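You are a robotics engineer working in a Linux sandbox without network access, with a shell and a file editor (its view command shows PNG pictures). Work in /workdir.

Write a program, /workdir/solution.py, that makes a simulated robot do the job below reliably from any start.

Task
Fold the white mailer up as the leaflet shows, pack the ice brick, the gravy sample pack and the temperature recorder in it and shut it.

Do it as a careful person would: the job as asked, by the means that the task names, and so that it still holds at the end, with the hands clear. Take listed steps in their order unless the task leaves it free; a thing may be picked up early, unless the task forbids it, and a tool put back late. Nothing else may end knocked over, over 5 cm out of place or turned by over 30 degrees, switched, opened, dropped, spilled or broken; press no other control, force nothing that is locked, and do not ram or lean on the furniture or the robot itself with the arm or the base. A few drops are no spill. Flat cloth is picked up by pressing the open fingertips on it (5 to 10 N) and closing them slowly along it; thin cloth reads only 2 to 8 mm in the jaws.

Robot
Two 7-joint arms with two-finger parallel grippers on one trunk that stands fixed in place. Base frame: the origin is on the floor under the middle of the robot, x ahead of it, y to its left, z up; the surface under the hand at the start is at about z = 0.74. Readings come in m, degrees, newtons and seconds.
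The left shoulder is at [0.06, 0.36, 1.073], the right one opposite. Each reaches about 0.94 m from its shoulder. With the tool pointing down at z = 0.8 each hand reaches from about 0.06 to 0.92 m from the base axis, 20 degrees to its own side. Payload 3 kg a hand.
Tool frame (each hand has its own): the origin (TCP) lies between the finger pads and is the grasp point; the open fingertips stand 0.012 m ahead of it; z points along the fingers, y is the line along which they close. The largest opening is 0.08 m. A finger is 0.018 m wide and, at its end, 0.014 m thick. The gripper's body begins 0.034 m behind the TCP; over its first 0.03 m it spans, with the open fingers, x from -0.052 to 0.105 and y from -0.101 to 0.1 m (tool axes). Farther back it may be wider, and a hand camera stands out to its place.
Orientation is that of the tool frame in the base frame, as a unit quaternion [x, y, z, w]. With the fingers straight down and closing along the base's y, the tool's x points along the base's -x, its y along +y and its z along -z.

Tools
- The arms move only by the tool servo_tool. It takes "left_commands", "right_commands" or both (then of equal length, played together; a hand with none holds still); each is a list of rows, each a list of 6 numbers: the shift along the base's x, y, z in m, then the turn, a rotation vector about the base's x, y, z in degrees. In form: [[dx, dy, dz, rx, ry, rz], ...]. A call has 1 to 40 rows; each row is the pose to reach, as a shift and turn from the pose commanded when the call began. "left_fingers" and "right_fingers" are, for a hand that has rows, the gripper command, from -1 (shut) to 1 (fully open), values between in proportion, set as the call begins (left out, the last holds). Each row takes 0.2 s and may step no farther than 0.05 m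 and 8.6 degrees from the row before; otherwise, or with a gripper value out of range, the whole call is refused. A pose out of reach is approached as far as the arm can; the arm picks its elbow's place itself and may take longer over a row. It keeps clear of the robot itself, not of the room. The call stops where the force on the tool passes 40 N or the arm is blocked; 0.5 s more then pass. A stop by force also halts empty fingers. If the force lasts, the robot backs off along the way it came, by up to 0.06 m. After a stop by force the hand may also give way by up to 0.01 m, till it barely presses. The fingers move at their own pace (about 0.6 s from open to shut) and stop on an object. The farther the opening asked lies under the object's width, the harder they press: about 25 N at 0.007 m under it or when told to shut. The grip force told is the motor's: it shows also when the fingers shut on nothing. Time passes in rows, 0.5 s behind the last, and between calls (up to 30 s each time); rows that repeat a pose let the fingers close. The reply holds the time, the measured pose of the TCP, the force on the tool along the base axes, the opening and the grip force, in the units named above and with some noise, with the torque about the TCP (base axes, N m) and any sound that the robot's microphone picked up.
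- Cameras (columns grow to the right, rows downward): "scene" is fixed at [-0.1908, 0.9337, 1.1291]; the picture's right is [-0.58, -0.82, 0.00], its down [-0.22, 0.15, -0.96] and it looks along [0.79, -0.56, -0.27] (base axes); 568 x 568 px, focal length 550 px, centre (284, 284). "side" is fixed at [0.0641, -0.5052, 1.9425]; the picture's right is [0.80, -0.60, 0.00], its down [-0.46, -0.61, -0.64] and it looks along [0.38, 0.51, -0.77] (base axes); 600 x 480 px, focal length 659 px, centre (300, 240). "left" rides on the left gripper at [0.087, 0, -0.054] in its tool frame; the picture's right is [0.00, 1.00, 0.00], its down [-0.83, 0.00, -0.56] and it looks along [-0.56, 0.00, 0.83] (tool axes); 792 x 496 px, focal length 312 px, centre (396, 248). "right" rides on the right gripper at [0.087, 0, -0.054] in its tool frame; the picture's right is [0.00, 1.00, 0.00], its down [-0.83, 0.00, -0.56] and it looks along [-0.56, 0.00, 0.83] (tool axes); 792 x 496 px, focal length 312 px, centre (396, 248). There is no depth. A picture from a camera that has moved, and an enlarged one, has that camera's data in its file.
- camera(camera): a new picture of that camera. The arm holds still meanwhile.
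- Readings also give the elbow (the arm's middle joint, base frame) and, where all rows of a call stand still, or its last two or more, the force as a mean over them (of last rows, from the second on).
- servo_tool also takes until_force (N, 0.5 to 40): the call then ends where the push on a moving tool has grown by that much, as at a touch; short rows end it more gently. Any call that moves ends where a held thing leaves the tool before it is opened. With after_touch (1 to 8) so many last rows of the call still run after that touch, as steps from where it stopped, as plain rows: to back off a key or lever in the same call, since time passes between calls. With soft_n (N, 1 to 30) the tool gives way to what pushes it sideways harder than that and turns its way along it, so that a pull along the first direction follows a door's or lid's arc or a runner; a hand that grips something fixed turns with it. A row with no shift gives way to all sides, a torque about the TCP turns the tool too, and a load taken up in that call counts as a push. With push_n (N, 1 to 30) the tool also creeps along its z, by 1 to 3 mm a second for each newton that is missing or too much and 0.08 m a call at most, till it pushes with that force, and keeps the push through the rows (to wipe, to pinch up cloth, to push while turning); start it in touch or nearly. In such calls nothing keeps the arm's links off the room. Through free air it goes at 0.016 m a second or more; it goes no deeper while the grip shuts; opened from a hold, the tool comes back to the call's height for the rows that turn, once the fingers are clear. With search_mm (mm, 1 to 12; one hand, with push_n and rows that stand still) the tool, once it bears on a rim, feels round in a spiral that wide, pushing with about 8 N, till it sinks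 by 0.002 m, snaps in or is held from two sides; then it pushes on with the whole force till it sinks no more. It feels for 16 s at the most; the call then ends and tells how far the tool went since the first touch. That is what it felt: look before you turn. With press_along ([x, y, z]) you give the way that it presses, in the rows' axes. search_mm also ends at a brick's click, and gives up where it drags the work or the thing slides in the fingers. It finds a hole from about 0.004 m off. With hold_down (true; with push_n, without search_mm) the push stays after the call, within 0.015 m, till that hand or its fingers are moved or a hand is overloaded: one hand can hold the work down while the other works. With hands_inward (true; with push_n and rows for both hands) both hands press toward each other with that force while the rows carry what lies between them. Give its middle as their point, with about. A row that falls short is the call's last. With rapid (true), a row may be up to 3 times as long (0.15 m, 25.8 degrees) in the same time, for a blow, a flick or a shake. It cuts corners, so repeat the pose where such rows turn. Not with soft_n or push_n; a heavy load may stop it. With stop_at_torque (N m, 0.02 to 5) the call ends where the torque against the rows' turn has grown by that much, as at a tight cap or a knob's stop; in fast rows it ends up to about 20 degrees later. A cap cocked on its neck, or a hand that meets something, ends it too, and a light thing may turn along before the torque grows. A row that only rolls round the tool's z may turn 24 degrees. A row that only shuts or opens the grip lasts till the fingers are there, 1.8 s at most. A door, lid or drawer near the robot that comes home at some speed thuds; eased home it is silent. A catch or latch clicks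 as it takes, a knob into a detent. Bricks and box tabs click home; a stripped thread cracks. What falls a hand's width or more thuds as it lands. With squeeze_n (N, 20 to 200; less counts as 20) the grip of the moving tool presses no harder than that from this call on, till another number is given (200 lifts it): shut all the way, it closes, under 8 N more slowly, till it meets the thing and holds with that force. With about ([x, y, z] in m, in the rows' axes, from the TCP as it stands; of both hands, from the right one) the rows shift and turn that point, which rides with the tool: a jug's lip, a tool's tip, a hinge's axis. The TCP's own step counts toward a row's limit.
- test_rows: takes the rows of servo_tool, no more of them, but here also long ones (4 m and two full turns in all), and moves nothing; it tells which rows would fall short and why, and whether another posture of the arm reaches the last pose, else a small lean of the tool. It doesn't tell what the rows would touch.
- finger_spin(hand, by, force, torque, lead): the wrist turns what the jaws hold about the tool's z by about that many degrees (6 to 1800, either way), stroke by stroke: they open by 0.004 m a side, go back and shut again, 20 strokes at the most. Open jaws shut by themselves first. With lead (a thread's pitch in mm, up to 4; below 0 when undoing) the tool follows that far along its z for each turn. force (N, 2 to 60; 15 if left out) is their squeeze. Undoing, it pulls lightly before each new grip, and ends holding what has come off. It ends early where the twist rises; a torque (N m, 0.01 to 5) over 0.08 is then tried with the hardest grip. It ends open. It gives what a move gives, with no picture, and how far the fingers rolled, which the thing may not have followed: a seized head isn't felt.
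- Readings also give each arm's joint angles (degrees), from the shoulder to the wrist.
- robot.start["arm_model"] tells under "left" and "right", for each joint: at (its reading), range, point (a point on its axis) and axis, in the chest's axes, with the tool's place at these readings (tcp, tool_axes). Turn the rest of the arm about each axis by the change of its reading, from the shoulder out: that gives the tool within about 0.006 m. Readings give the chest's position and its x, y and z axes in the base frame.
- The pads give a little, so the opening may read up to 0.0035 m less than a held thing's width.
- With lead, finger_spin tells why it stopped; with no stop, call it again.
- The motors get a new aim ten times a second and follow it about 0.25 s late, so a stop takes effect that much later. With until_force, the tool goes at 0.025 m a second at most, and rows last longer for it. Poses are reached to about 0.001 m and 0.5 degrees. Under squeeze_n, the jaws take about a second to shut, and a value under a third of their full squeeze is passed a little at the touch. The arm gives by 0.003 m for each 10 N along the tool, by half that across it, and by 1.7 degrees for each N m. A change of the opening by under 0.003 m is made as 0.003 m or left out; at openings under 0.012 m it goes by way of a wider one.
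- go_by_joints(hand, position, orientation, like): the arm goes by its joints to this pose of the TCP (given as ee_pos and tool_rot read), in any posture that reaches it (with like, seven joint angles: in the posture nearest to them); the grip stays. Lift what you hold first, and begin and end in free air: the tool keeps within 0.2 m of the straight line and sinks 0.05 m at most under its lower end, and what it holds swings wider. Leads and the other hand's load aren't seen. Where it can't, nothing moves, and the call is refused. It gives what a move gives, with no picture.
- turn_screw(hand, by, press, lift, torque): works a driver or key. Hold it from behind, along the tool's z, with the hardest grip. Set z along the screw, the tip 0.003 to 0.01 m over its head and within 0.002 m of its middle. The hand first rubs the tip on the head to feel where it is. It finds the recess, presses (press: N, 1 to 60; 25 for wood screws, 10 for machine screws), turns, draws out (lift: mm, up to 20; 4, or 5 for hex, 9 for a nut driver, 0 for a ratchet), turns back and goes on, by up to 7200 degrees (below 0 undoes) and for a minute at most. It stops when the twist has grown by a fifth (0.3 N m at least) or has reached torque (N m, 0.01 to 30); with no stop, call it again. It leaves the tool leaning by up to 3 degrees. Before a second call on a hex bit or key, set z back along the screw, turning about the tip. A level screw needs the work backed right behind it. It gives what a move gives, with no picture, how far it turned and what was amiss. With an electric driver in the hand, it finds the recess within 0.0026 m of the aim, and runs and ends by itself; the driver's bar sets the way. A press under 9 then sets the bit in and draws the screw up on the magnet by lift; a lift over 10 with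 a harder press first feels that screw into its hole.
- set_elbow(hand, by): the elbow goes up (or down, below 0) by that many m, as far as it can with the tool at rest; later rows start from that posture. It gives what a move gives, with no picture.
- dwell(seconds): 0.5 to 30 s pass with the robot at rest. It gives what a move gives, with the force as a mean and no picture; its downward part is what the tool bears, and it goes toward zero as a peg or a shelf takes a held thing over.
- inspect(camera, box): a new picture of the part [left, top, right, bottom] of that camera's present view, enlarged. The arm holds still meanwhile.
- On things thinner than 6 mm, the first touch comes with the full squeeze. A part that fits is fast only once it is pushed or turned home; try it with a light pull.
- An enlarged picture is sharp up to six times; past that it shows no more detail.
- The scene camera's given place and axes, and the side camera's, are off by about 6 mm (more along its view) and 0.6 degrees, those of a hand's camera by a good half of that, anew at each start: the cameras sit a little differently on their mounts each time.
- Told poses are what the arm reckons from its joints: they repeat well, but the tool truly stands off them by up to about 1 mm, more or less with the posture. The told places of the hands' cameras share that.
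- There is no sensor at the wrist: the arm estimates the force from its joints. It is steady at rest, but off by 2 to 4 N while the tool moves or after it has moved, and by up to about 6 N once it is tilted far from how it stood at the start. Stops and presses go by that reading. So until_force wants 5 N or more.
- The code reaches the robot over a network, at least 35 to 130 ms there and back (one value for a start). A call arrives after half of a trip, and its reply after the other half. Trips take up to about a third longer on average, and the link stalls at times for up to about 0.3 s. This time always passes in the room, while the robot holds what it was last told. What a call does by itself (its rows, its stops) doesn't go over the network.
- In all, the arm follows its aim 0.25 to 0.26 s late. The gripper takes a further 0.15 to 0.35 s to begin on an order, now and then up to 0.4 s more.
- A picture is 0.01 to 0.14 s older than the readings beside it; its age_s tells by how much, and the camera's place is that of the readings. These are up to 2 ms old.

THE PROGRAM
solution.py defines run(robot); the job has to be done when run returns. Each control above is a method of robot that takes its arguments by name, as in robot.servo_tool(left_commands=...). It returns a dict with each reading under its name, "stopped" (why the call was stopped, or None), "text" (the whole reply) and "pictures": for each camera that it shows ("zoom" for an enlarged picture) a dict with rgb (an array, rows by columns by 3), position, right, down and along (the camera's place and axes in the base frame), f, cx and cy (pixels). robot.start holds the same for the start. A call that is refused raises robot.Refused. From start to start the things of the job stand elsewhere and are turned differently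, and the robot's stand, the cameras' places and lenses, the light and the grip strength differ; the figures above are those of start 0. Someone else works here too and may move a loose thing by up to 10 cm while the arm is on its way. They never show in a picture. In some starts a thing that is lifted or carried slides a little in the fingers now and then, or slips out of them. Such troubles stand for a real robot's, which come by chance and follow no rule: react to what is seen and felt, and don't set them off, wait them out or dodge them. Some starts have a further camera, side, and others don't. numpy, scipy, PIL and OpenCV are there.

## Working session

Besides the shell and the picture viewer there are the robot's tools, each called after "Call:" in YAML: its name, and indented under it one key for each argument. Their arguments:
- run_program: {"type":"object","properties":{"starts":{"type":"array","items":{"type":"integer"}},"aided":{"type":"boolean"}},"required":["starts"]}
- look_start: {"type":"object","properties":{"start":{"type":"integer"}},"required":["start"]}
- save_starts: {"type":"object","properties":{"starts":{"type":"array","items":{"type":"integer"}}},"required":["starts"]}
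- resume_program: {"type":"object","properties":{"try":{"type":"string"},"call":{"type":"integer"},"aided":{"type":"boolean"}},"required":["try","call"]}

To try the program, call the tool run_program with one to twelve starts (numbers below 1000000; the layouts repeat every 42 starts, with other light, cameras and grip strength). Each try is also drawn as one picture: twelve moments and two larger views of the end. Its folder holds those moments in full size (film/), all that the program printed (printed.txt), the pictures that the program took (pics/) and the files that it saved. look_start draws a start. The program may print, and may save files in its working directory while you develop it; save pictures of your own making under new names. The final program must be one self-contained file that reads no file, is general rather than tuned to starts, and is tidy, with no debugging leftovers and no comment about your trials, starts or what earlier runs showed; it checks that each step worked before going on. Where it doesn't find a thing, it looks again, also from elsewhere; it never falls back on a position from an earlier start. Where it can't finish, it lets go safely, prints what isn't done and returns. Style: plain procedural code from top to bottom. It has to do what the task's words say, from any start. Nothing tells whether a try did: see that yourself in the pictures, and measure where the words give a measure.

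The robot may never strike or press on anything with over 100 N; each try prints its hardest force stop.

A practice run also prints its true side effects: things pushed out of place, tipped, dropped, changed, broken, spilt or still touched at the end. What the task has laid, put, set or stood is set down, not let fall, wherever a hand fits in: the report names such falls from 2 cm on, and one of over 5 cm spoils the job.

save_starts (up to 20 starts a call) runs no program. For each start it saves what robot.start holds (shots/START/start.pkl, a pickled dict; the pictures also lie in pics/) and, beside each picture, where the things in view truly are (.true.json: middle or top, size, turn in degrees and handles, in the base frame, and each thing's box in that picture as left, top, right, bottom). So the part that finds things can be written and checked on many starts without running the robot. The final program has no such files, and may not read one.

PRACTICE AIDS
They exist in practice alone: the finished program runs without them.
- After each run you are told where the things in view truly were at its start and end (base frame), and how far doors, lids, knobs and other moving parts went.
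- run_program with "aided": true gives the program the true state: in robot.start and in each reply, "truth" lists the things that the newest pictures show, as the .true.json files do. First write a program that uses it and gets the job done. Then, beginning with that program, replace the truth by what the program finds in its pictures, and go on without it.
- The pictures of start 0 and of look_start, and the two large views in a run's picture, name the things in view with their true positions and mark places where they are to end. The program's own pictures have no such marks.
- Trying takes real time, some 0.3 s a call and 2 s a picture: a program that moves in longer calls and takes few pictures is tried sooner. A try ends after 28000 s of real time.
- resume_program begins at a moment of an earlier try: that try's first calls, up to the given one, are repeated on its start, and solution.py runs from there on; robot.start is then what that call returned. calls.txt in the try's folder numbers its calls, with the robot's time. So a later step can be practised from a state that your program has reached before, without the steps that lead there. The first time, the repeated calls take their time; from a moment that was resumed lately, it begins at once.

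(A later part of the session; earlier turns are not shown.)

```bash
cd /workdir; wc -l dev/sol.py; sed -n 1,330p dev/sol.py
```

```text
1589 dev/sol.py
"""Folds the white mailer, packs the ice brick, the gravy sample and the recorder in it and shuts it.

Lengths are in mm and angles in degrees. The mailer's frame has its origin on the table under the middle of
its floor, X toward the lid and Y to the left; its place is [x, y, turn] in the base frame. A hand's pose is
[x, y, z, yaw, tilt about x, tilt about y] in the base frame. Card springs back by about 40 %, so each
crease is folded well past the angle that it is to keep and held there for a while.
"""
import re
from contextlib import suppress
from itertools import islice
from types import SimpleNamespace

import cv2
import numpy as np
from scipy.ndimage import map_coordinates
from scipy.optimize import least_squares
from scipy.spatial.transform import Rotation


def V(*values):
    return np.array(values, float)


LEFT, RIGHT = HANDS = ('left', 'right')
SIGN = {LEFT: 1, RIGHT: -1}
OTHER = {LEFT: RIGHT, RIGHT: LEFT}
SHOULDER = {LEFT: V(60, 360), RIGHT: V(60, -360)}
DOWN = Rotation.from_quat([0, 1, 0, 0])
TABLE = 740.0
TIP = 12.6                  # from the TCP to the fingertips
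HOME = {hand: V(470, 420 * k, TABLE + 300, -90 * k, 0, 0) for hand, k in SIGN.items()}
HOME_JOINTS = V(-22, -22, 14, 146, 6, 55, -103)
ELBOW_OUT = 20.0            # angle of the upper arm's roll joint
OVERVIEWS = [V(x, y, TABLE + z, yaw, 0, 0) for x, y, z, yaw in
             ((420, -120, 400, 0), (470, -260, 380, 20), (560, -60, 380, 0), (350, -160, 330, 0))]

HALF_CARD = 1.5
HALF_FLOOR = 58.9           # from the middle of the floor to the creases of the front and the back wall
SIDE_CREASE = 98.3
WALL = 69.0                 # height of the walls
LID = 114.8
FRONT_GRIP = 70.0           # how far from its middle a hand pinches the front wall

# Where the arms reach the mailer well for each part of the work.
CREASE_PLACE = V(520, 160, -50)
PUSH_PLACE = V(525, 140, -65)
SIDE_PLACE = {RIGHT: V(530, 135, 0), LEFT: V(545, 30, 0)}
PACK_PLACE = V(545, 80, 0)

# Each item's size, and its place in the mailer: X, Y and the height that it lies on.
ICE, GRAVY, RECORDER = 'ice brick', 'gravy sample pack', 'temperature recorder'
SIZE = {ICE: V(104, 52, 17), GRAVY: V(85, 52, 17), RECORDER: V(72, 36, 16)}
BERTH = {ICE: V(4, 28, 3), GRAVY: V(3, -28, 3), RECORDER: V(3, 0, 20)}
OFF_CENTRE = 8.0            # an item is gripped this far toward its front end, which keeps the hand off the lid

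S = SimpleNamespace()       # what the program knows of the robot and the work


class Setback(Exception):
    """A step went wrong and may be tried again."""


class OutOfReach(Setback):
    """A hand did not get where it was sent."""


class Failure(Exception):
    """The job cannot be finished."""


# ---------------------------------------------------------------- the blank

def blank_panels():
    """For each panel: its parent, a point on its crease, the crease's axis, its range and its flat outline."""
    def box(x0, x1, y0, y1):
        return [(x0, y0), (x1, y0), (x1, y1), (x0, y1)]

    ear = [(62, 95), (126, 95), (124, 125), (110, 150), (66, 150), (62, 146)]
    wing = [(131, 87), (236, 87), (216, 147), (178, 147), (155, 129), (141, 114), (133, 100)]
    tuck = [(242.7, -83.5), (288, -83.5), (300, -78), (305, -66), (305, 66), (300, 78), (288, 83.5), (242.7, 83.5)]
    panels = {
        'floor': (None, None, None, None, box(-58.9, 58.9, -98.3, 98.3)),
        'front': ('floor', (-58.9, 0), (0, 1), (0, 105), box(-127.7, -58.9, -95, 95)),
        'back': ('floor', (58.9, 0), (0, -1), (0, 110), box(58.9, 127.9, -95, 95)),
        'lid': ('back', (127.9, 0), (0, -1), (-5, 95), box(127.9, 242.7, -87, 87)),
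        'tuck': ('lid', (242.7, 0), (0, -1), (0, 110), tuck)}
    for side, k in SIGN.items():
        for name, parent, y, limits, outline in (
                ('outer', 'floor', 98.3, (0, 90), box(-60.5, 60.5, 98.3, 167.3)),
                ('top', f'{side} outer', 167.3, (0, 95), box(-56.5, 56.5, 167.3, 173.8)),
                ('inner', f'{side} top', 173.8, (0, 95), [(-56.5, 173.8), (56.5, 173.8), (54, 242), (-54, 242)]),
                ('back ear', 'back', 95, (-50, 120), ear),
                ('front ear', 'front', 95, (-20, 120), [(-x, y) for x, y in ear[::-1]]),
                ('wing', 'lid', 87, (0, 125), wing)):
            panels[f'{side} {name}'] = (parent, (0, y * k), (k, 0), limits, [(x, y * k) for x, y in outline[::k]])
    return panels


PANELS = blank_panels()
INDEX = {name: i for i, name in enumerate(PANELS)}


def blank_map():
    """The flat blank as a picture of panel numbers, two pixels to the mm."""
    flat = np.full((1300, 1300), -1, np.int32)
    for name, (*_, outline) in PANELS.items():
        cv2.fillPoly(flat, [np.round(2 * np.array(outline) + 650).astype(np.int32)], INDEX[name])
    return flat


FLAT = blank_map()


def panel_at(xy):
    column, row = np.moveaxis(np.clip(np.round(2 * xy + 650), 0, 1299).astype(int), -1, 0)
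    return FLAT[row, column]


def blank_rim():
    """Points along the edges of all panels: the panel, the point, the way along the edge, and whether it is cut."""
    rows = []
    for name, (*_, outline) in PANELS.items():
        corners = np.array(outline, float)
        for a, b in zip(corners, np.roll(corners, -1, 0)):
            length = np.linalg.norm(b - a)
            count = max(1, round(length / 6))
            rows += [(INDEX[name], *(a + (b - a) * (i + 0.5) / count), *((b - a) / length)) for i in range(count)]
    rows = np.array(rows)
    outward = rows[:, [4, 3]] * [1, -1]
    return SimpleNamespace(panel=rows[:, 0].astype(int), point=rows[:, 1:3], along=rows[:, 3:5], outward=outward,
                           cut=panel_at(rows[:, 1:3] + 0.9 * outward) < 0)


RIM = blank_rim()


def unit(angle):
    return V(np.cos(np.radians(angle)), np.sin(np.radians(angle)))


def turned(xy, angle):
    c, s = unit(angle)
    return np.asarray(xy, float) @ [[c, s], [-s, c]]


def wrap(angle, middle=0.0):
    return (angle - middle + 180) % 360 - 180 + middle


def panel_frames(place, folds):
    """The rotations and origins that take each panel from the flat blank to the base frame."""
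    turns = Rotation.from_rotvec([(0, 0, place[2])] + [V(*PANELS[n][2], 0) * folds[n] for n in list(PANELS)[1:]],
                                 degrees=True).as_matrix()
    axes, origins = [turns[0]], [V(place[0], place[1], TABLE + HALF_CARD)]
    for turn, (parent, point, *_) in zip(turns[1:], list(PANELS.values())[1:]):
        crease, i = V(*point, 0), INDEX[parent]
        axes.append(axes[i] @ turn)
        origins.append(origins[i] + axes[i] @ (crease - turn @ crease))
    return np.array(axes), np.array(origins)


def rim_points(place, folds):
    """The rim's points in the base frame, with the axes of their panels."""
    axes, origins = (a[RIM.panel] for a in panel_frames(place, folds))
    return origins + np.einsum('nij,nj->ni', axes[:, :, :2], RIM.point), axes


def expect(**folds):
    """Notes the angles that these creases should now have; the next look measures them."""
    for name, angle in folds.items():
        S.folds[name] = angle
        S.unsure.add(name)


def bind(folds):
    """Notes the angles of creases that the mailer's other panels now hold fast."""
    S.folds.update(folds)
    S.bound.update(folds)


# ---------------------------------------------------------------- poses

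def rotation(q):
    return Rotation.from_rotvec([q[4], q[5], 0], degrees=True) * Rotation.from_euler('z', q[3], degrees=True) * DOWN


def as_pose(position, orientation, near_yaw):
    turn = orientation * DOWN.inv()
    up = turn.apply([0, 0, 1])
    sine = np.hypot(up[0], up[1])
    tilt = V(-up[1], up[0], 0) / max(sine, 1e-9) * np.degrees(np.arctan2(sine, up[2]))
    yaw = (Rotation.from_rotvec(tilt, degrees=True).inv() * turn).as_rotvec(degrees=True)[2]
    return V(*position, wrap(yaw, near_yaw), *tilt[:2])


def offset(x, y, z=0.0):
    """A shift along the mailer's axes, to be added to a pose."""
    return V(*turned((x, y), S.place[2]), z, 0, 0, 0)


def spot(x, y, z):
    return V(*S.place[:2], TABLE) + offset(x, y, z)[:3]


def in_mailer(point):
    return turned(point[:2] - S.place[:2], -S.place[2])


def pose(hand, x, y, z, camera, lean=0.0, toward=0.0, at=(0, 0, 0)):
    """The pose that has the tool's point `at` on (x, y, z) of the mailer's frame.

    Upright, the hand has its camera toward the direction `camera`; then its wrist leans to the direction `toward`.
    """
    q = V(*spot(x, y, z), wrap(S.place[2] + camera + 180, -60 * SIGN[hand]), *(lean * unit(S.place[2] + toward + 90)))
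    q[:3] -= rotation(q).apply(at)
    return q


def level(hand, toward, lean, x=0.0, y=0.0, z=0.0):
    """A nearly level hand with its camera on top, its wrist toward a direction and its fingertips on (x, y, z)."""
    return pose(hand, x, y, z, toward + 180, lean, toward, (0, 0, TIP))


def touching(q, panel, x, y, folds, gap=0.0, off=0.0):
    """Pose q, shifted till its fingertips touch the outer face of a panel at the point (x, y) of the flat blank."""
    axes, origin = (a[INDEX[panel]] for a in panel_frames(S.place, {**S.folds, **folds}))
    normal = -axes[:, 2]
    corners = rotation(q).apply([(a, b * (gap / 2 + 14), TIP) for a in (-9, 9) for b in (-1, 1)])
    middle = corners.mean(0)
    stand_off = HALF_CARD + off - ((corners - middle) @ normal).min()
    return V(*(origin + axes @ V(x, y, 0) - middle + normal * stand_off), *q[3:])


def swung(q, centre, turn):
    """Pose q, turned about a point by a rotation vector given in the mailer's axes."""
    turn = Rotation.from_rotvec(offset(*turn)[:3], degrees=True)
    return as_pose(centre + turn.apply(q[:3] - centre), turn * rotation(q), q[3])


# ---------------------------------------------------------------- moving

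def measured(hand):
    return as_pose(1000 * np.array(S.reply[f'{hand}_ee_pos']), Rotation.from_quat(S.reply[f'{hand}_tool_rot']),
                   S.pose[hand][3])


def opening(hand):
    return 1000 * S.reply[f'{hand}_finger_gap']


def force(hand):
    return np.array(S.reply[f'{hand}_contact_force'], float)


def note(reply):
    S.reply = reply
    S.clicks += sum(line.count('click') for line in reply['text'].split('\n') if line.startswith('heard'))


def dwell(seconds):
    note(S.robot.dwell(seconds=seconds))


def rows_for(hand, poses):
    start = S.pose[hand]
    back = rotation(start).inv()
    return [[float(v) for v in (*((q - start)[:3] / 1000), *(rotation(q) * back).as_rotvec(degrees=True))] for q in poses]


def in_steps(ways, step, turn):
    """Splits the hands' ways, which are played together, into steps of at most that length and turn."""
    steps = {hand: [S.pose[hand]] for hand in ways}
    for i in range(max(map(len, ways.values()))):
        legs = {hand: (steps[hand][-1], way[min(i, len(way) - 1)]) for hand, way in ways.items()}
        count = max(max(np.linalg.norm((b - a)[:3]) / step, np.linalg.norm((b - a)[3:]) / turn) for a, b in legs.values())
        for hand, (a, b) in legs.items():
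            steps[hand] += list(np.linspace(a, b, max(1, int(np.ceil(count - 1e-6))) + 1)[1:])
    return {hand: poses[1:] for hand, poses in steps.items()}


def move(ways, gaps=None, step=40.0, turn=8.0, rest=0, **options):
    """Takes the hands through their lists of poses. Returns False where a touch that was asked for ended the move."""
    steps = {hand: poses + poses[-1:] * rest for hand, poses in in_steps(ways, step, turn).items()}
    fingers = {f'{hand}_fingers': gap / 40 - 1 for hand, gap in (gaps or {}).items() if gap is not None}
    while any(steps.values()):
        rows = {f'{hand}_commands': rows_for(hand, poses[:40]) for hand, poses in steps.items()}
        note(S.robot.servo_tool(**rows, **fingers, **options))
        stopped = S.reply['stopped']
        if stopped:
            for hand in HANDS if 'limit' in stopped else steps:
                S.pose[hand] = measured(hand)
            if 'held thing' in stopped and not S.job[LEFT if 'left hand' in stopped else RIGHT]:
                row = int(re.search(r'row (\d+)', stopped)[1])
                steps = in_steps({hand: poses[row - 1:] for hand, poses in steps.items()}, step, turn)
                continue
            if 'until_force' in options and 'limit' not in stopped:
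                return False
            raise Setback(stopped)
        for hand, poses in steps.items():
            S.pose[hand], steps[hand] = poses[:40][-1], poses[40:]
        for hand in steps:
            if f'{hand} hand out of reach' in S.reply['text']:
                miss, S.pose[hand] = measured(hand) - S.pose[hand], measured(hand)
                if np.linalg.norm(miss[:3]) > 6 or np.linalg.norm(miss[3:]) > 5:
                    raise OutOfReach(f'the {hand} hand cannot get there')
                steps = in_steps(steps, step, turn) if steps[hand] else steps
    return True


def go(hand, way, gap=None, **options):
    return move({hand: np.atleast_2d(way)}, {hand: gap}, **options)


def jaws(hand, gap):
    go(hand, S.pose[hand], gap, rest=4)


def raised(q, height):
    return V(q[0], q[1], max(q[2], TABLE + height), *q[3:])


def travel(hand, q, gap=None, height=150.0, **options):
    """Goes up to a safe height, across, and down onto q, the last part slowly."""
    height = max(height, S.pose[hand][2] - TABLE, q[2] - TABLE)
    near = raised(q, min(height, q[2] - TABLE + 25))
    way = [raised(S.pose[hand], height), raised(q, height)] + [near + (q - near) * t for t in (0, 0.4, 0.7, 0.9, 1)]
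    go(hand, way, gap, **options)


def visit(hand, q, gap=None):
```

```bash
cd /workdir; sed -n 330,720p dev/sol.py
```

```text
def visit(hand, q, gap=None):
    """Rises, drawing in a stretched arm, then goes straight to a pose in free air."""
    if np.abs(q - S.pose[hand]).max() > 0.1 or (gap is not None and abs(gap - opening(hand)) > 3):
        up = raised(S.pose[hand], q[2] - TABLE)
        wrist = up[:2] - rotation(up).apply([0, 0, 210])[:2] - SHOULDER[hand]
        up[:2] -= wrist * max(0, 1 - 730 / np.linalg.norm(wrist))
        try:
            go(hand, [up, q], gap, rest=1)
        except OutOfReach:
            go(hand, q, gap, rest=1)


def go_by_joints(hand, q, like):
    try:
        note(S.robot.go_by_joints(hand=hand, position=(q[:3] / 1000).tolist(), orientation=rotation(q).as_quat().tolist(),
                                  like=like.tolist()))
    except S.robot.Refused:
        return False
    S.pose[hand] = q
    return True


def elbow_error(hand):
    return ELBOW_OUT - S.reply[f'{hand}_joint angles'][2]


def mind_posture(hand):
    """With the tool in free air, swings the elbow to a little outside the arm's plane, which leaves the other arm room."""
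    for _ in range(4):
        like, error = np.array(S.reply[f'{hand}_joint angles'], float), elbow_error(hand)
        if abs(error) < 8:
            break
        if abs(error) > 75:
            like[1] *= np.cos(np.radians(like[2]))
        else:
            error = np.clip(error, -30, 30)
        like[[0, 2]] += -error, error
        if not go_by_joints(hand, S.pose[hand], like):
            break


def go_home(hand):
    try:
        visit(hand, HOME[hand])
    except OutOfReach:
        if not go_by_joints(hand, HOME[hand], HOME_JOINTS):
            raise
    mind_posture(hand)


def can_reach(hand, poses):
    way = [raised(poses[0], 200), *poses]
    return 'fall short' not in S.robot.test_rows(**{f'{hand}_commands': rows_for(hand, way)})['text']


def press(hand, x, y, camera, lean, toward, newtons, preload=0.0, height=150.0):
    """Holds the card down at (x, y) with the open fingertips, pushing it toward the front by the preload only."""
    def standing(z):
        q = pose(hand, x, y, z, camera, lean, toward)
        corners = rotation(q).apply([(a, b, TIP) for a in (-9, 9) for b in (-54, 54)])
        q[:3] -= corners[corners[:, 2] < corners[:, 2].min() + 0.05].mean(0)
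        return q

    travel(hand, standing(11), 80, height, rest=2)
    idle = force(hand)
    S.job[hand] = 'press'
    go(hand, standing(1.5), step=2)
    # A pressing arm also pushes away from its shoulder: slant the press against that, then trim what is left.
    outward = S.pose[hand][:2] - SHOULDER[hand]
    wanted = preload * unit(S.place[2] + 180)
    slant = (wanted - 0.25 * newtons * outward / np.linalg.norm(outward)) / 26
    go(hand, S.pose[hand], rest=7, push_n=newtons, press_along=[*map(float, slant), -1])
    trim = (wanted + (force(hand) - idle)[:2]) / 3
    go(hand, S.pose[hand] + V(*trim, 0, 0, 0, 0), step=0.7, rest=4, push_n=newtons, hold_down=True, press_along=[0, 0, -1])
    S.pose[hand] = measured(hand)
    S.easing = [V(*-wanted / 3, 1), V(*-(slant * 26 / 3 + trim), 10), V(*-(slant * 26 / 3 + trim), 30)]


def unpress(hand):
    """Eases the push and lifts the hand. The card may jerk as it comes free, which stops the arm but does no harm."""
    S.job[hand] = None
    try:
        go(hand, [S.pose[hand] + V(*shift, 0, 0, 0) for shift in S.easing], step=5, rest=2)
        S.pose[hand] = measured(hand)
    except Setback:
        go(hand, S.pose[hand] + offset(0, 0, 20), step=5, rest=2)


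def withdraw():
    """Lets go of everything, backs both hands away along their fingers and takes them home."""
    for hand in sorted(HANDS, key=lambda h: S.job[h] is not None):
        for _ in range(3):
            try:
                if S.job[hand] in SIZE:
                    set_down()
                elif S.job[hand] == 'press':
                    unpress(hand)
                elif S.job[hand] == 'front':
                    release_front(hand)
                elif S.job[hand] == 'side':
                    release_side(hand)
                else:
                    jaws(hand, 40 if 1.5 < opening(hand) < 40 else None)
                    back = rotation(S.pose[hand]).apply([0, 0, -1]) * np.clip(TABLE + 290 - S.pose[hand][2], 0, 90)
                    with suppress(OutOfReach):
                        go(hand, S.pose[hand] + V(*back, 0, 0, 0), step=15)
                go_home(hand)
                break
            except Setback:
                S.job[hand] = None


# ---------------------------------------------------------------- pictures

def camera_frame(view):
    """The place and the axes of a picture's camera, corrected by how it was found to sit on its mount."""
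    mount = S.mount[view.hand]
    return view.position + mount[:3] @ view.axes, Rotation.from_rotvec(mount[3:], degrees=True).as_matrix() @ view.axes


def project(view, points):
    eye, axes = camera_frame(view)
    local = (points - eye) @ axes.T
    return view.centre + view.focal * local[..., :2] / np.maximum(local[..., 2:], 1.0)


def rays(view, pixels):
    return np.c_[(pixels - view.centre) / view.focal, np.ones(len(pixels))] @ camera_frame(view)[1]


def on_level(view, pixels, height):
    """Where the rays through these pixels meet the level at a height over the table."""
    eye, directions = camera_frame(view)[0], rays(view, pixels)
    return eye[:2] + directions[:, :2] * (TABLE + height - eye[2]) / np.minimum(directions[:, 2:], -1e-3)


def sample(image, pixels, outside=np.nan):
    return map_coordinates(image, [pixels[..., 1], pixels[..., 0]], order=1, cval=outside)


def table_grid(xs, ys):
    return np.stack(np.meshgrid(xs, ys, [TABLE], indexing='ij'), -1)[:, :, 0]


def robot_mask(view):
    """The part of a picture that the camera's own fingers and the other arm may hide."""
    eye, axes = camera_frame(view)
    mask = np.zeros(view.rgb.shape[:2], np.uint8)
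    for hand in HANDS:
        q, half = measured(hand), opening(hand) / 2
        balls = [(0, k * (half + y), z, r) for k in (-1, 1) for y, z, r in ((7, 4, 14), (10, -9, 14), (16, -22, 16), (22, -34, 18))]
        if hand != view.hand:
            balls += [(0, y, z, 34) for y in range(-80, 81, 32) for z in (-56, -85)] + [(87, 0, -54, 24), (-42, 0, -62, 24)]
            balls += [(0, 0, z, 65) for z in (-140, -190, -240)]
        centres = q[:3] + rotation(q).apply(np.array(balls, float)[:, :3])
        radii = [ball[3] for ball in balls]
        if hand != view.hand:
            centres = np.r_[centres, np.linspace(centres[-1], 1000 * np.array(S.reply[f'{hand}_elbow']), 8)]
            radii += [80] * 8
        for centre, radius in zip(centres, radii):
            depth = (centre - eye) @ axes[2]
            if depth > radius:
                size = view.focal * radius * np.sqrt(np.linalg.norm(centre - eye) / depth) / depth
                cv2.circle(mask, tuple(int(v) for v in project(view, centre)), int(size), 1, -1)
    return mask > 0


def take_picture(hand):
    """A picture of a hand's camera, with `white`: how much bluer than the brown table each pixel is."""
    picture = S.robot.camera(camera=hand)['pictures'][hand]
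    view = SimpleNamespace(hand=hand, rgb=picture['rgb'].astype(np.float32), position=1000 * np.array(picture['position']),
                           axes=np.array([picture['right'], picture['down'], picture['along']], float),
                           focal=picture['f'], centre=V(picture['cx'], picture['cy']) - 0.5)
    view.hidden = robot_mask(view)
    if hand not in S.brown:
        pixels = project(view, table_grid(range(410, 880, 8), range(-270, 600, 8))).reshape(-1, 2)
        colours = np.stack([sample(np.where(view.hidden, np.nan, view.rgb[..., c]), pixels) for c in range(3)], 1)
        colours = colours[~np.isnan(colours[:, 0])]
        blueness = colours[:, 2] / (colours[:, 0] + 1)
        S.brown[hand] = np.median(colours[np.abs(blueness - np.percentile(blueness, 20)) < 0.05], 0)
    red, _, blue = S.brown[hand]
    view.white = cv2.GaussianBlur(view.rgb[..., 2] - view.rgb[..., 0] * blue / red, (0, 0), 0.7) / red
    view.white[view.hidden] = np.nan
    return view


# ---------------------------------------------------------------- finding the mailer

def edge_pixels(view, place, folds):
    """Where the rim of the faces that are turned to the camera lies in a picture, and the way out of each face."""
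    eye = camera_frame(view)[0]
    points, axes = rim_points(place, folds)
    facing = np.sign(((eye - points) * axes[:, :, 2]).sum(1))[:, None]
    points = points + HALF_CARD * facing * axes[:, :, 2]
    pixels = project(view, points)
    along = project(view, points + np.einsum('nij,nj->ni', axes[:, :, :2], RIM.along)) - pixels
    normals = along[:, ::-1] * [-1, 1] * facing / (np.linalg.norm(along, axis=1, keepdims=True) + 1e-9)
    return points, np.einsum('nij,nj->ni', axes[:, :, :2], RIM.outward), pixels, normals


def first_hits(view, pixels, place, folds):
    """The panel that each pixel shows (-1 for none) and how deep it lies."""
    axes, origins = panel_frames(place, folds)
    eye = np.einsum('pij,pi->pj', axes, camera_frame(view)[0] - origins)[:, None]
    directions = rays(view, pixels) @ axes
    depths = (HALF_CARD * np.sign(eye[..., 2]) - eye[..., 2]) / (directions[..., 2] + 1e-12)
    hit = panel_at(eye[..., :2] + depths[..., None] * directions[..., :2]) == np.arange(len(axes))[:, None]
    depths = np.where(hit & (depths > 0), depths, np.inf)
    return np.where(np.isfinite(depths.min(0)), depths.argmin(0), -1), depths.min(0)


def visible_edges(view, place, folds):
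    """The rim points at which white card should border on the table or on its own dark cut edge."""
    points, outward, pixels, normals = edge_pixels(view, place, folds)
    inside, depth_inside = first_hits(view, pixels - 1.5 * normals, place, folds)
    beyond, depth_beyond = first_hits(view, pixels + 3 * normals, place, folds)
    sight = camera_frame(view)[0] - points
    cut_width = 2 * HALF_CARD * view.focal * (sight * outward).sum(1) / (sight ** 2).sum(1)
    dark_cut = RIM.cut & (cut_width > 1.2) & (depth_beyond > depth_inside + 6)
    chosen = np.flatnonzero((inside == RIM.panel) & ((beyond < 0) | dark_cut))
    return chosen, pixels[chosen], normals[chosen]


def edge_strengths(view, place, folds):
    """For each rim point that should show as an edge, how clearly it does, from 0 to 1."""
    _, pixels, normals = visible_edges(view, place, folds)
    inside, near, far = (sample(view.white, pixels + d * normals) for d in (-2, 1.2, 2.5))
    contrast = inside - np.minimum(near, far)
    return np.clip(contrast[~np.isnan(contrast)] / 0.12, 0, 1)


def search_places(view, place, folds, reach, swing, step):
    """Yields distinct places within that reach and swing of the given one, first where the outline fits best."""
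    points, outward, *_ = edge_pixels(view, place, folds)
    chosen = np.flatnonzero(first_hits(view, project(view, points + (step + 2) * outward), place, folds)[0] < 0)
    chosen = chosen[::len(chosen) // 120 + 1]
    pairs = np.array([points[chosen] + k * 0.8 * step * outward[chosen] for k in (-1, 1)]) - V(*place[:2], 0)
    shifts = table_grid(*[np.arange(-reach, reach + 1, step)] * 2).reshape(-1, 3) + V(*place[:2], -TABLE)
    white = np.clip(view.white, 0, 0.25)
    places, scores = [], []
    for turn in np.arange(-swing, swing + 0.1, step / 3):
        spun = np.concatenate([turned(pairs[..., :2], turn), pairs[..., 2:]], -1)
        inside, beyond = sample(white, project(view, spun[:, None] + shifts[:, None]))
        places.append(shifts + V(0, 0, place[2] + turn))
        scores.append(np.nansum(inside - beyond, 1))
    places, scores = np.concatenate(places), np.concatenate(scores)
    while True:
        best = places[scores.argmax()]
        yield best
        scores[(np.abs(places - best) < (20, 20, 10)).all(1)] = -np.inf


def likely_places(view, reach, swing):
    yield S.place
    for place in islice(search_places(view, S.place, S.folds, reach, swing, 13), 5):
        yield next(search_places(view, place, S.folds, 16, 5, 4))


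def search_fold(view, place, folds, name):
    """The angle of one crease that fits a picture best; where it does not show, the expected one."""
    low, high = PANELS[name][3]
    angles = np.r_[folds[name], np.arange(low, high + 0.1, 1 if name in ('back', 'lid') else 2.5)]
    scores = [(edge_strengths(view, place, {**folds, name: a}) - 0.45).sum() for a in angles]
    return angles[np.argmax(scores - np.minimum(0.12 * np.abs(angles - folds[name]), 2.5))]


def match_edges(view, place, folds, reach):
    """Pairs rim points with the nearest fall from white to dark in a picture."""
    chosen, pixels, normals = visible_edges(view, place, folds)
    steps = np.arange(-reach - 1, reach + 1.1, 0.5)
    profiles = sample(view.white, pixels[:, None] + steps[:, None] * normals[:, None])
    falls, steps = profiles[:, :-2] - profiles[:, 2:], steps[1:-1]
    peaks = 1 + np.argmax(np.nan_to_num(falls * np.exp(-0.5 * (steps / reach) ** 2))[:, 1:-1], 1)
    before, at, after = (falls[np.arange(len(peaks)), peaks + i] for i in (-1, 0, 1))
    good = (at > 0.025) & (at >= before) & (at > after) & ~np.isnan(profiles.sum(1))
    shifts = steps[peaks][good] + 0.25 * (before - after)[good] / (before - 2 * at + after)[good]
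    return chosen[good], pixels[good] + shifts[:, None] * normals[good], normals[good]


def edge_errors(view, place, folds, matches):
    chosen, found, normals = matches
    return ((edge_pixels(view, place, folds)[2][chosen] - found) * normals).sum(1)


def refine(view, place, folds, names):
    """Fits the mailer's place and the angles of the named creases to the edges in a picture."""
    start = values = V(*place, *(folds[name] for name in names))

    def state(x):
        return x[:3], {**folds, **dict(zip(names, x[3:]))}

    for reach in (7, 4, 2.5):
        matches = match_edges(view, *state(values), reach)
        values = least_squares(lambda x: np.r_[edge_errors(view, *state(x), matches), (x - start) / 6], values,
                               loss='cauchy', f_scale=reach / 4, max_nfev=8).x
    return state(values)


def agreement(view, place, folds):
    strengths = edge_strengths(view, place, folds)
    return strengths.sum() / max(len(strengths), 60)


def fit_mailer(view, reach=130, swing=35):
    """Finds the mailer in a picture, near where it was or else farther off. Returns whether it was found."""
    names = [name for name in PANELS if name in S.unsure - S.bound or (name == 'lid' and S.bound)]
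    bumped = [name for name in ('left wing', 'right wing') if S.bound and name not in S.bound and name not in names]
    best = SimpleNamespace(score=0.0, place=np.inf)
    for place in likely_places(view, reach, swing):
        place, folds = refine(view, place, S.folds, [])
        for _ in range(2):
            for name in names:
                folds[name] = search_fold(view, place, folds, name)
            place, folds = refine(view, place, folds, names + bumped)
        score, found_twice = agreement(view, place, folds), np.abs(place - best.place).max() < 5
        if score > best.score:
            best = SimpleNamespace(score=score, place=place, folds=folds)
        if best.score > (0.58 if found_twice else 0.85):
            break
    if best.score > 0.58:
        S.place, S.folds, S.unsure = best.place, best.folds, set()
    return best.score > 0.58


def above(hand):
    """A lookout over the mailer, on the hand's own side of it."""
    turn = np.clip(S.place[2], -65, 0) if hand == RIGHT else 0
    x, y = S.place[:2] + turned((10, 175 * SIGN[hand]), turn)
    return V(min(x, S.leaflet[0] - 140), y, TABLE + 300, turn - 90 * SIGN[hand], 0, 0)


def beside(hand):
    """A lookout beside the mailer for a hand that works level."""
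    return pose(hand, 0, 262 * SIGN[hand], 190, -90 * SIGN[hand], 76, 90 * SIGN[hand])


def look(hand, lookout=None):
    """Measures the mailer's place and its unsure creases, if need be from further lookouts. Returns the picture."""
    if S.job[OTHER[hand]] is None:
        go_home(OTHER[hand])
    high = above(hand) + V(0, 40 * SIGN[hand], 90, 0, 0, 0)
    for q in (above(hand) if lookout is None else lookout, high, high + V(-130, -60 * SIGN[hand], 0, 60 * SIGN[hand], 0, 0)):
        with suppress(OutOfReach):
            visit(hand, q, 80)
            if q[2] > TABLE + 250:
                mind_posture(hand)
        view = take_picture(hand)
        if fit_mailer(view):
            if S.job[OTHER[hand]] == 'front':
                update_grip(OTHER[hand])
            return view
    raise Setback('the mailer is not to be made out')


def check_unmoved(hand):
    """Makes sure, from where the hand is, that the mailer still lies where it was last seen."""
    place = S.place
    if not fit_mailer(take_picture(hand)) or np.abs(S.place - place).max() > 7:
        raise Setback('the mailer has moved')
    S.place = place


def calibrate(views):
    """Finds how the hand cameras sit on their mounts, from several pictures of the flat blank."""
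    def errors(x, matches):
        S.place, S.mount = x[:3], {LEFT: x[3:9], RIGHT: x[9:]}
        edges = [edge_errors(view, S.place, S.folds, m) for view, m in zip(views, matches)]
        return np.concatenate(edges + [x[3:] / np.tile([3, 3, 3, 0.35, 0.35, 0.35], 2)])

    values = V(*S.place, *S.mount[LEFT], *S.mount[RIGHT])
    for reach in (10, 5, 2.5, 2.5):
        matches = [match_edges(view, S.place, S.folds, reach) for view in views]
        values = least_squares(errors, values, args=(matches,), loss='cauchy', f_scale=reach / 4, max_nfev=12).x
        errors(values, matches)
    return min(agreement(view, S.place, S.folds) for view in views) > 0.8


# ---------------------------------------------------------------- finding the items and the table

def item_colours(view, name):
    """The pixels of an item's telling colour, and all pixels that may belong to it."""
    red, green, blue = np.moveaxis(np.log((cv2.GaussianBlur(view.rgb, (0, 0), 0.8) + 8) / (S.brown[view.hand] + 8)), -1, 0)
    if name == ICE:
        telling = (blue - red > 1.1) & (blue - green > 0.5)
        whole = (blue - red > 0.62) & (blue - green > 0.28)
    elif name == GRAVY:
        telling = (green - red > 0.65) & (blue - green < 0.4)
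        whole = (blue - red > 0.25) & ~((blue - red > 0.8) & (blue - green > 0.5))
    else:
        telling = (red - blue > 0.4) & (red - green > 0.12)
        whole = (red - blue > 0.24) & (red - green > 0.07)
```

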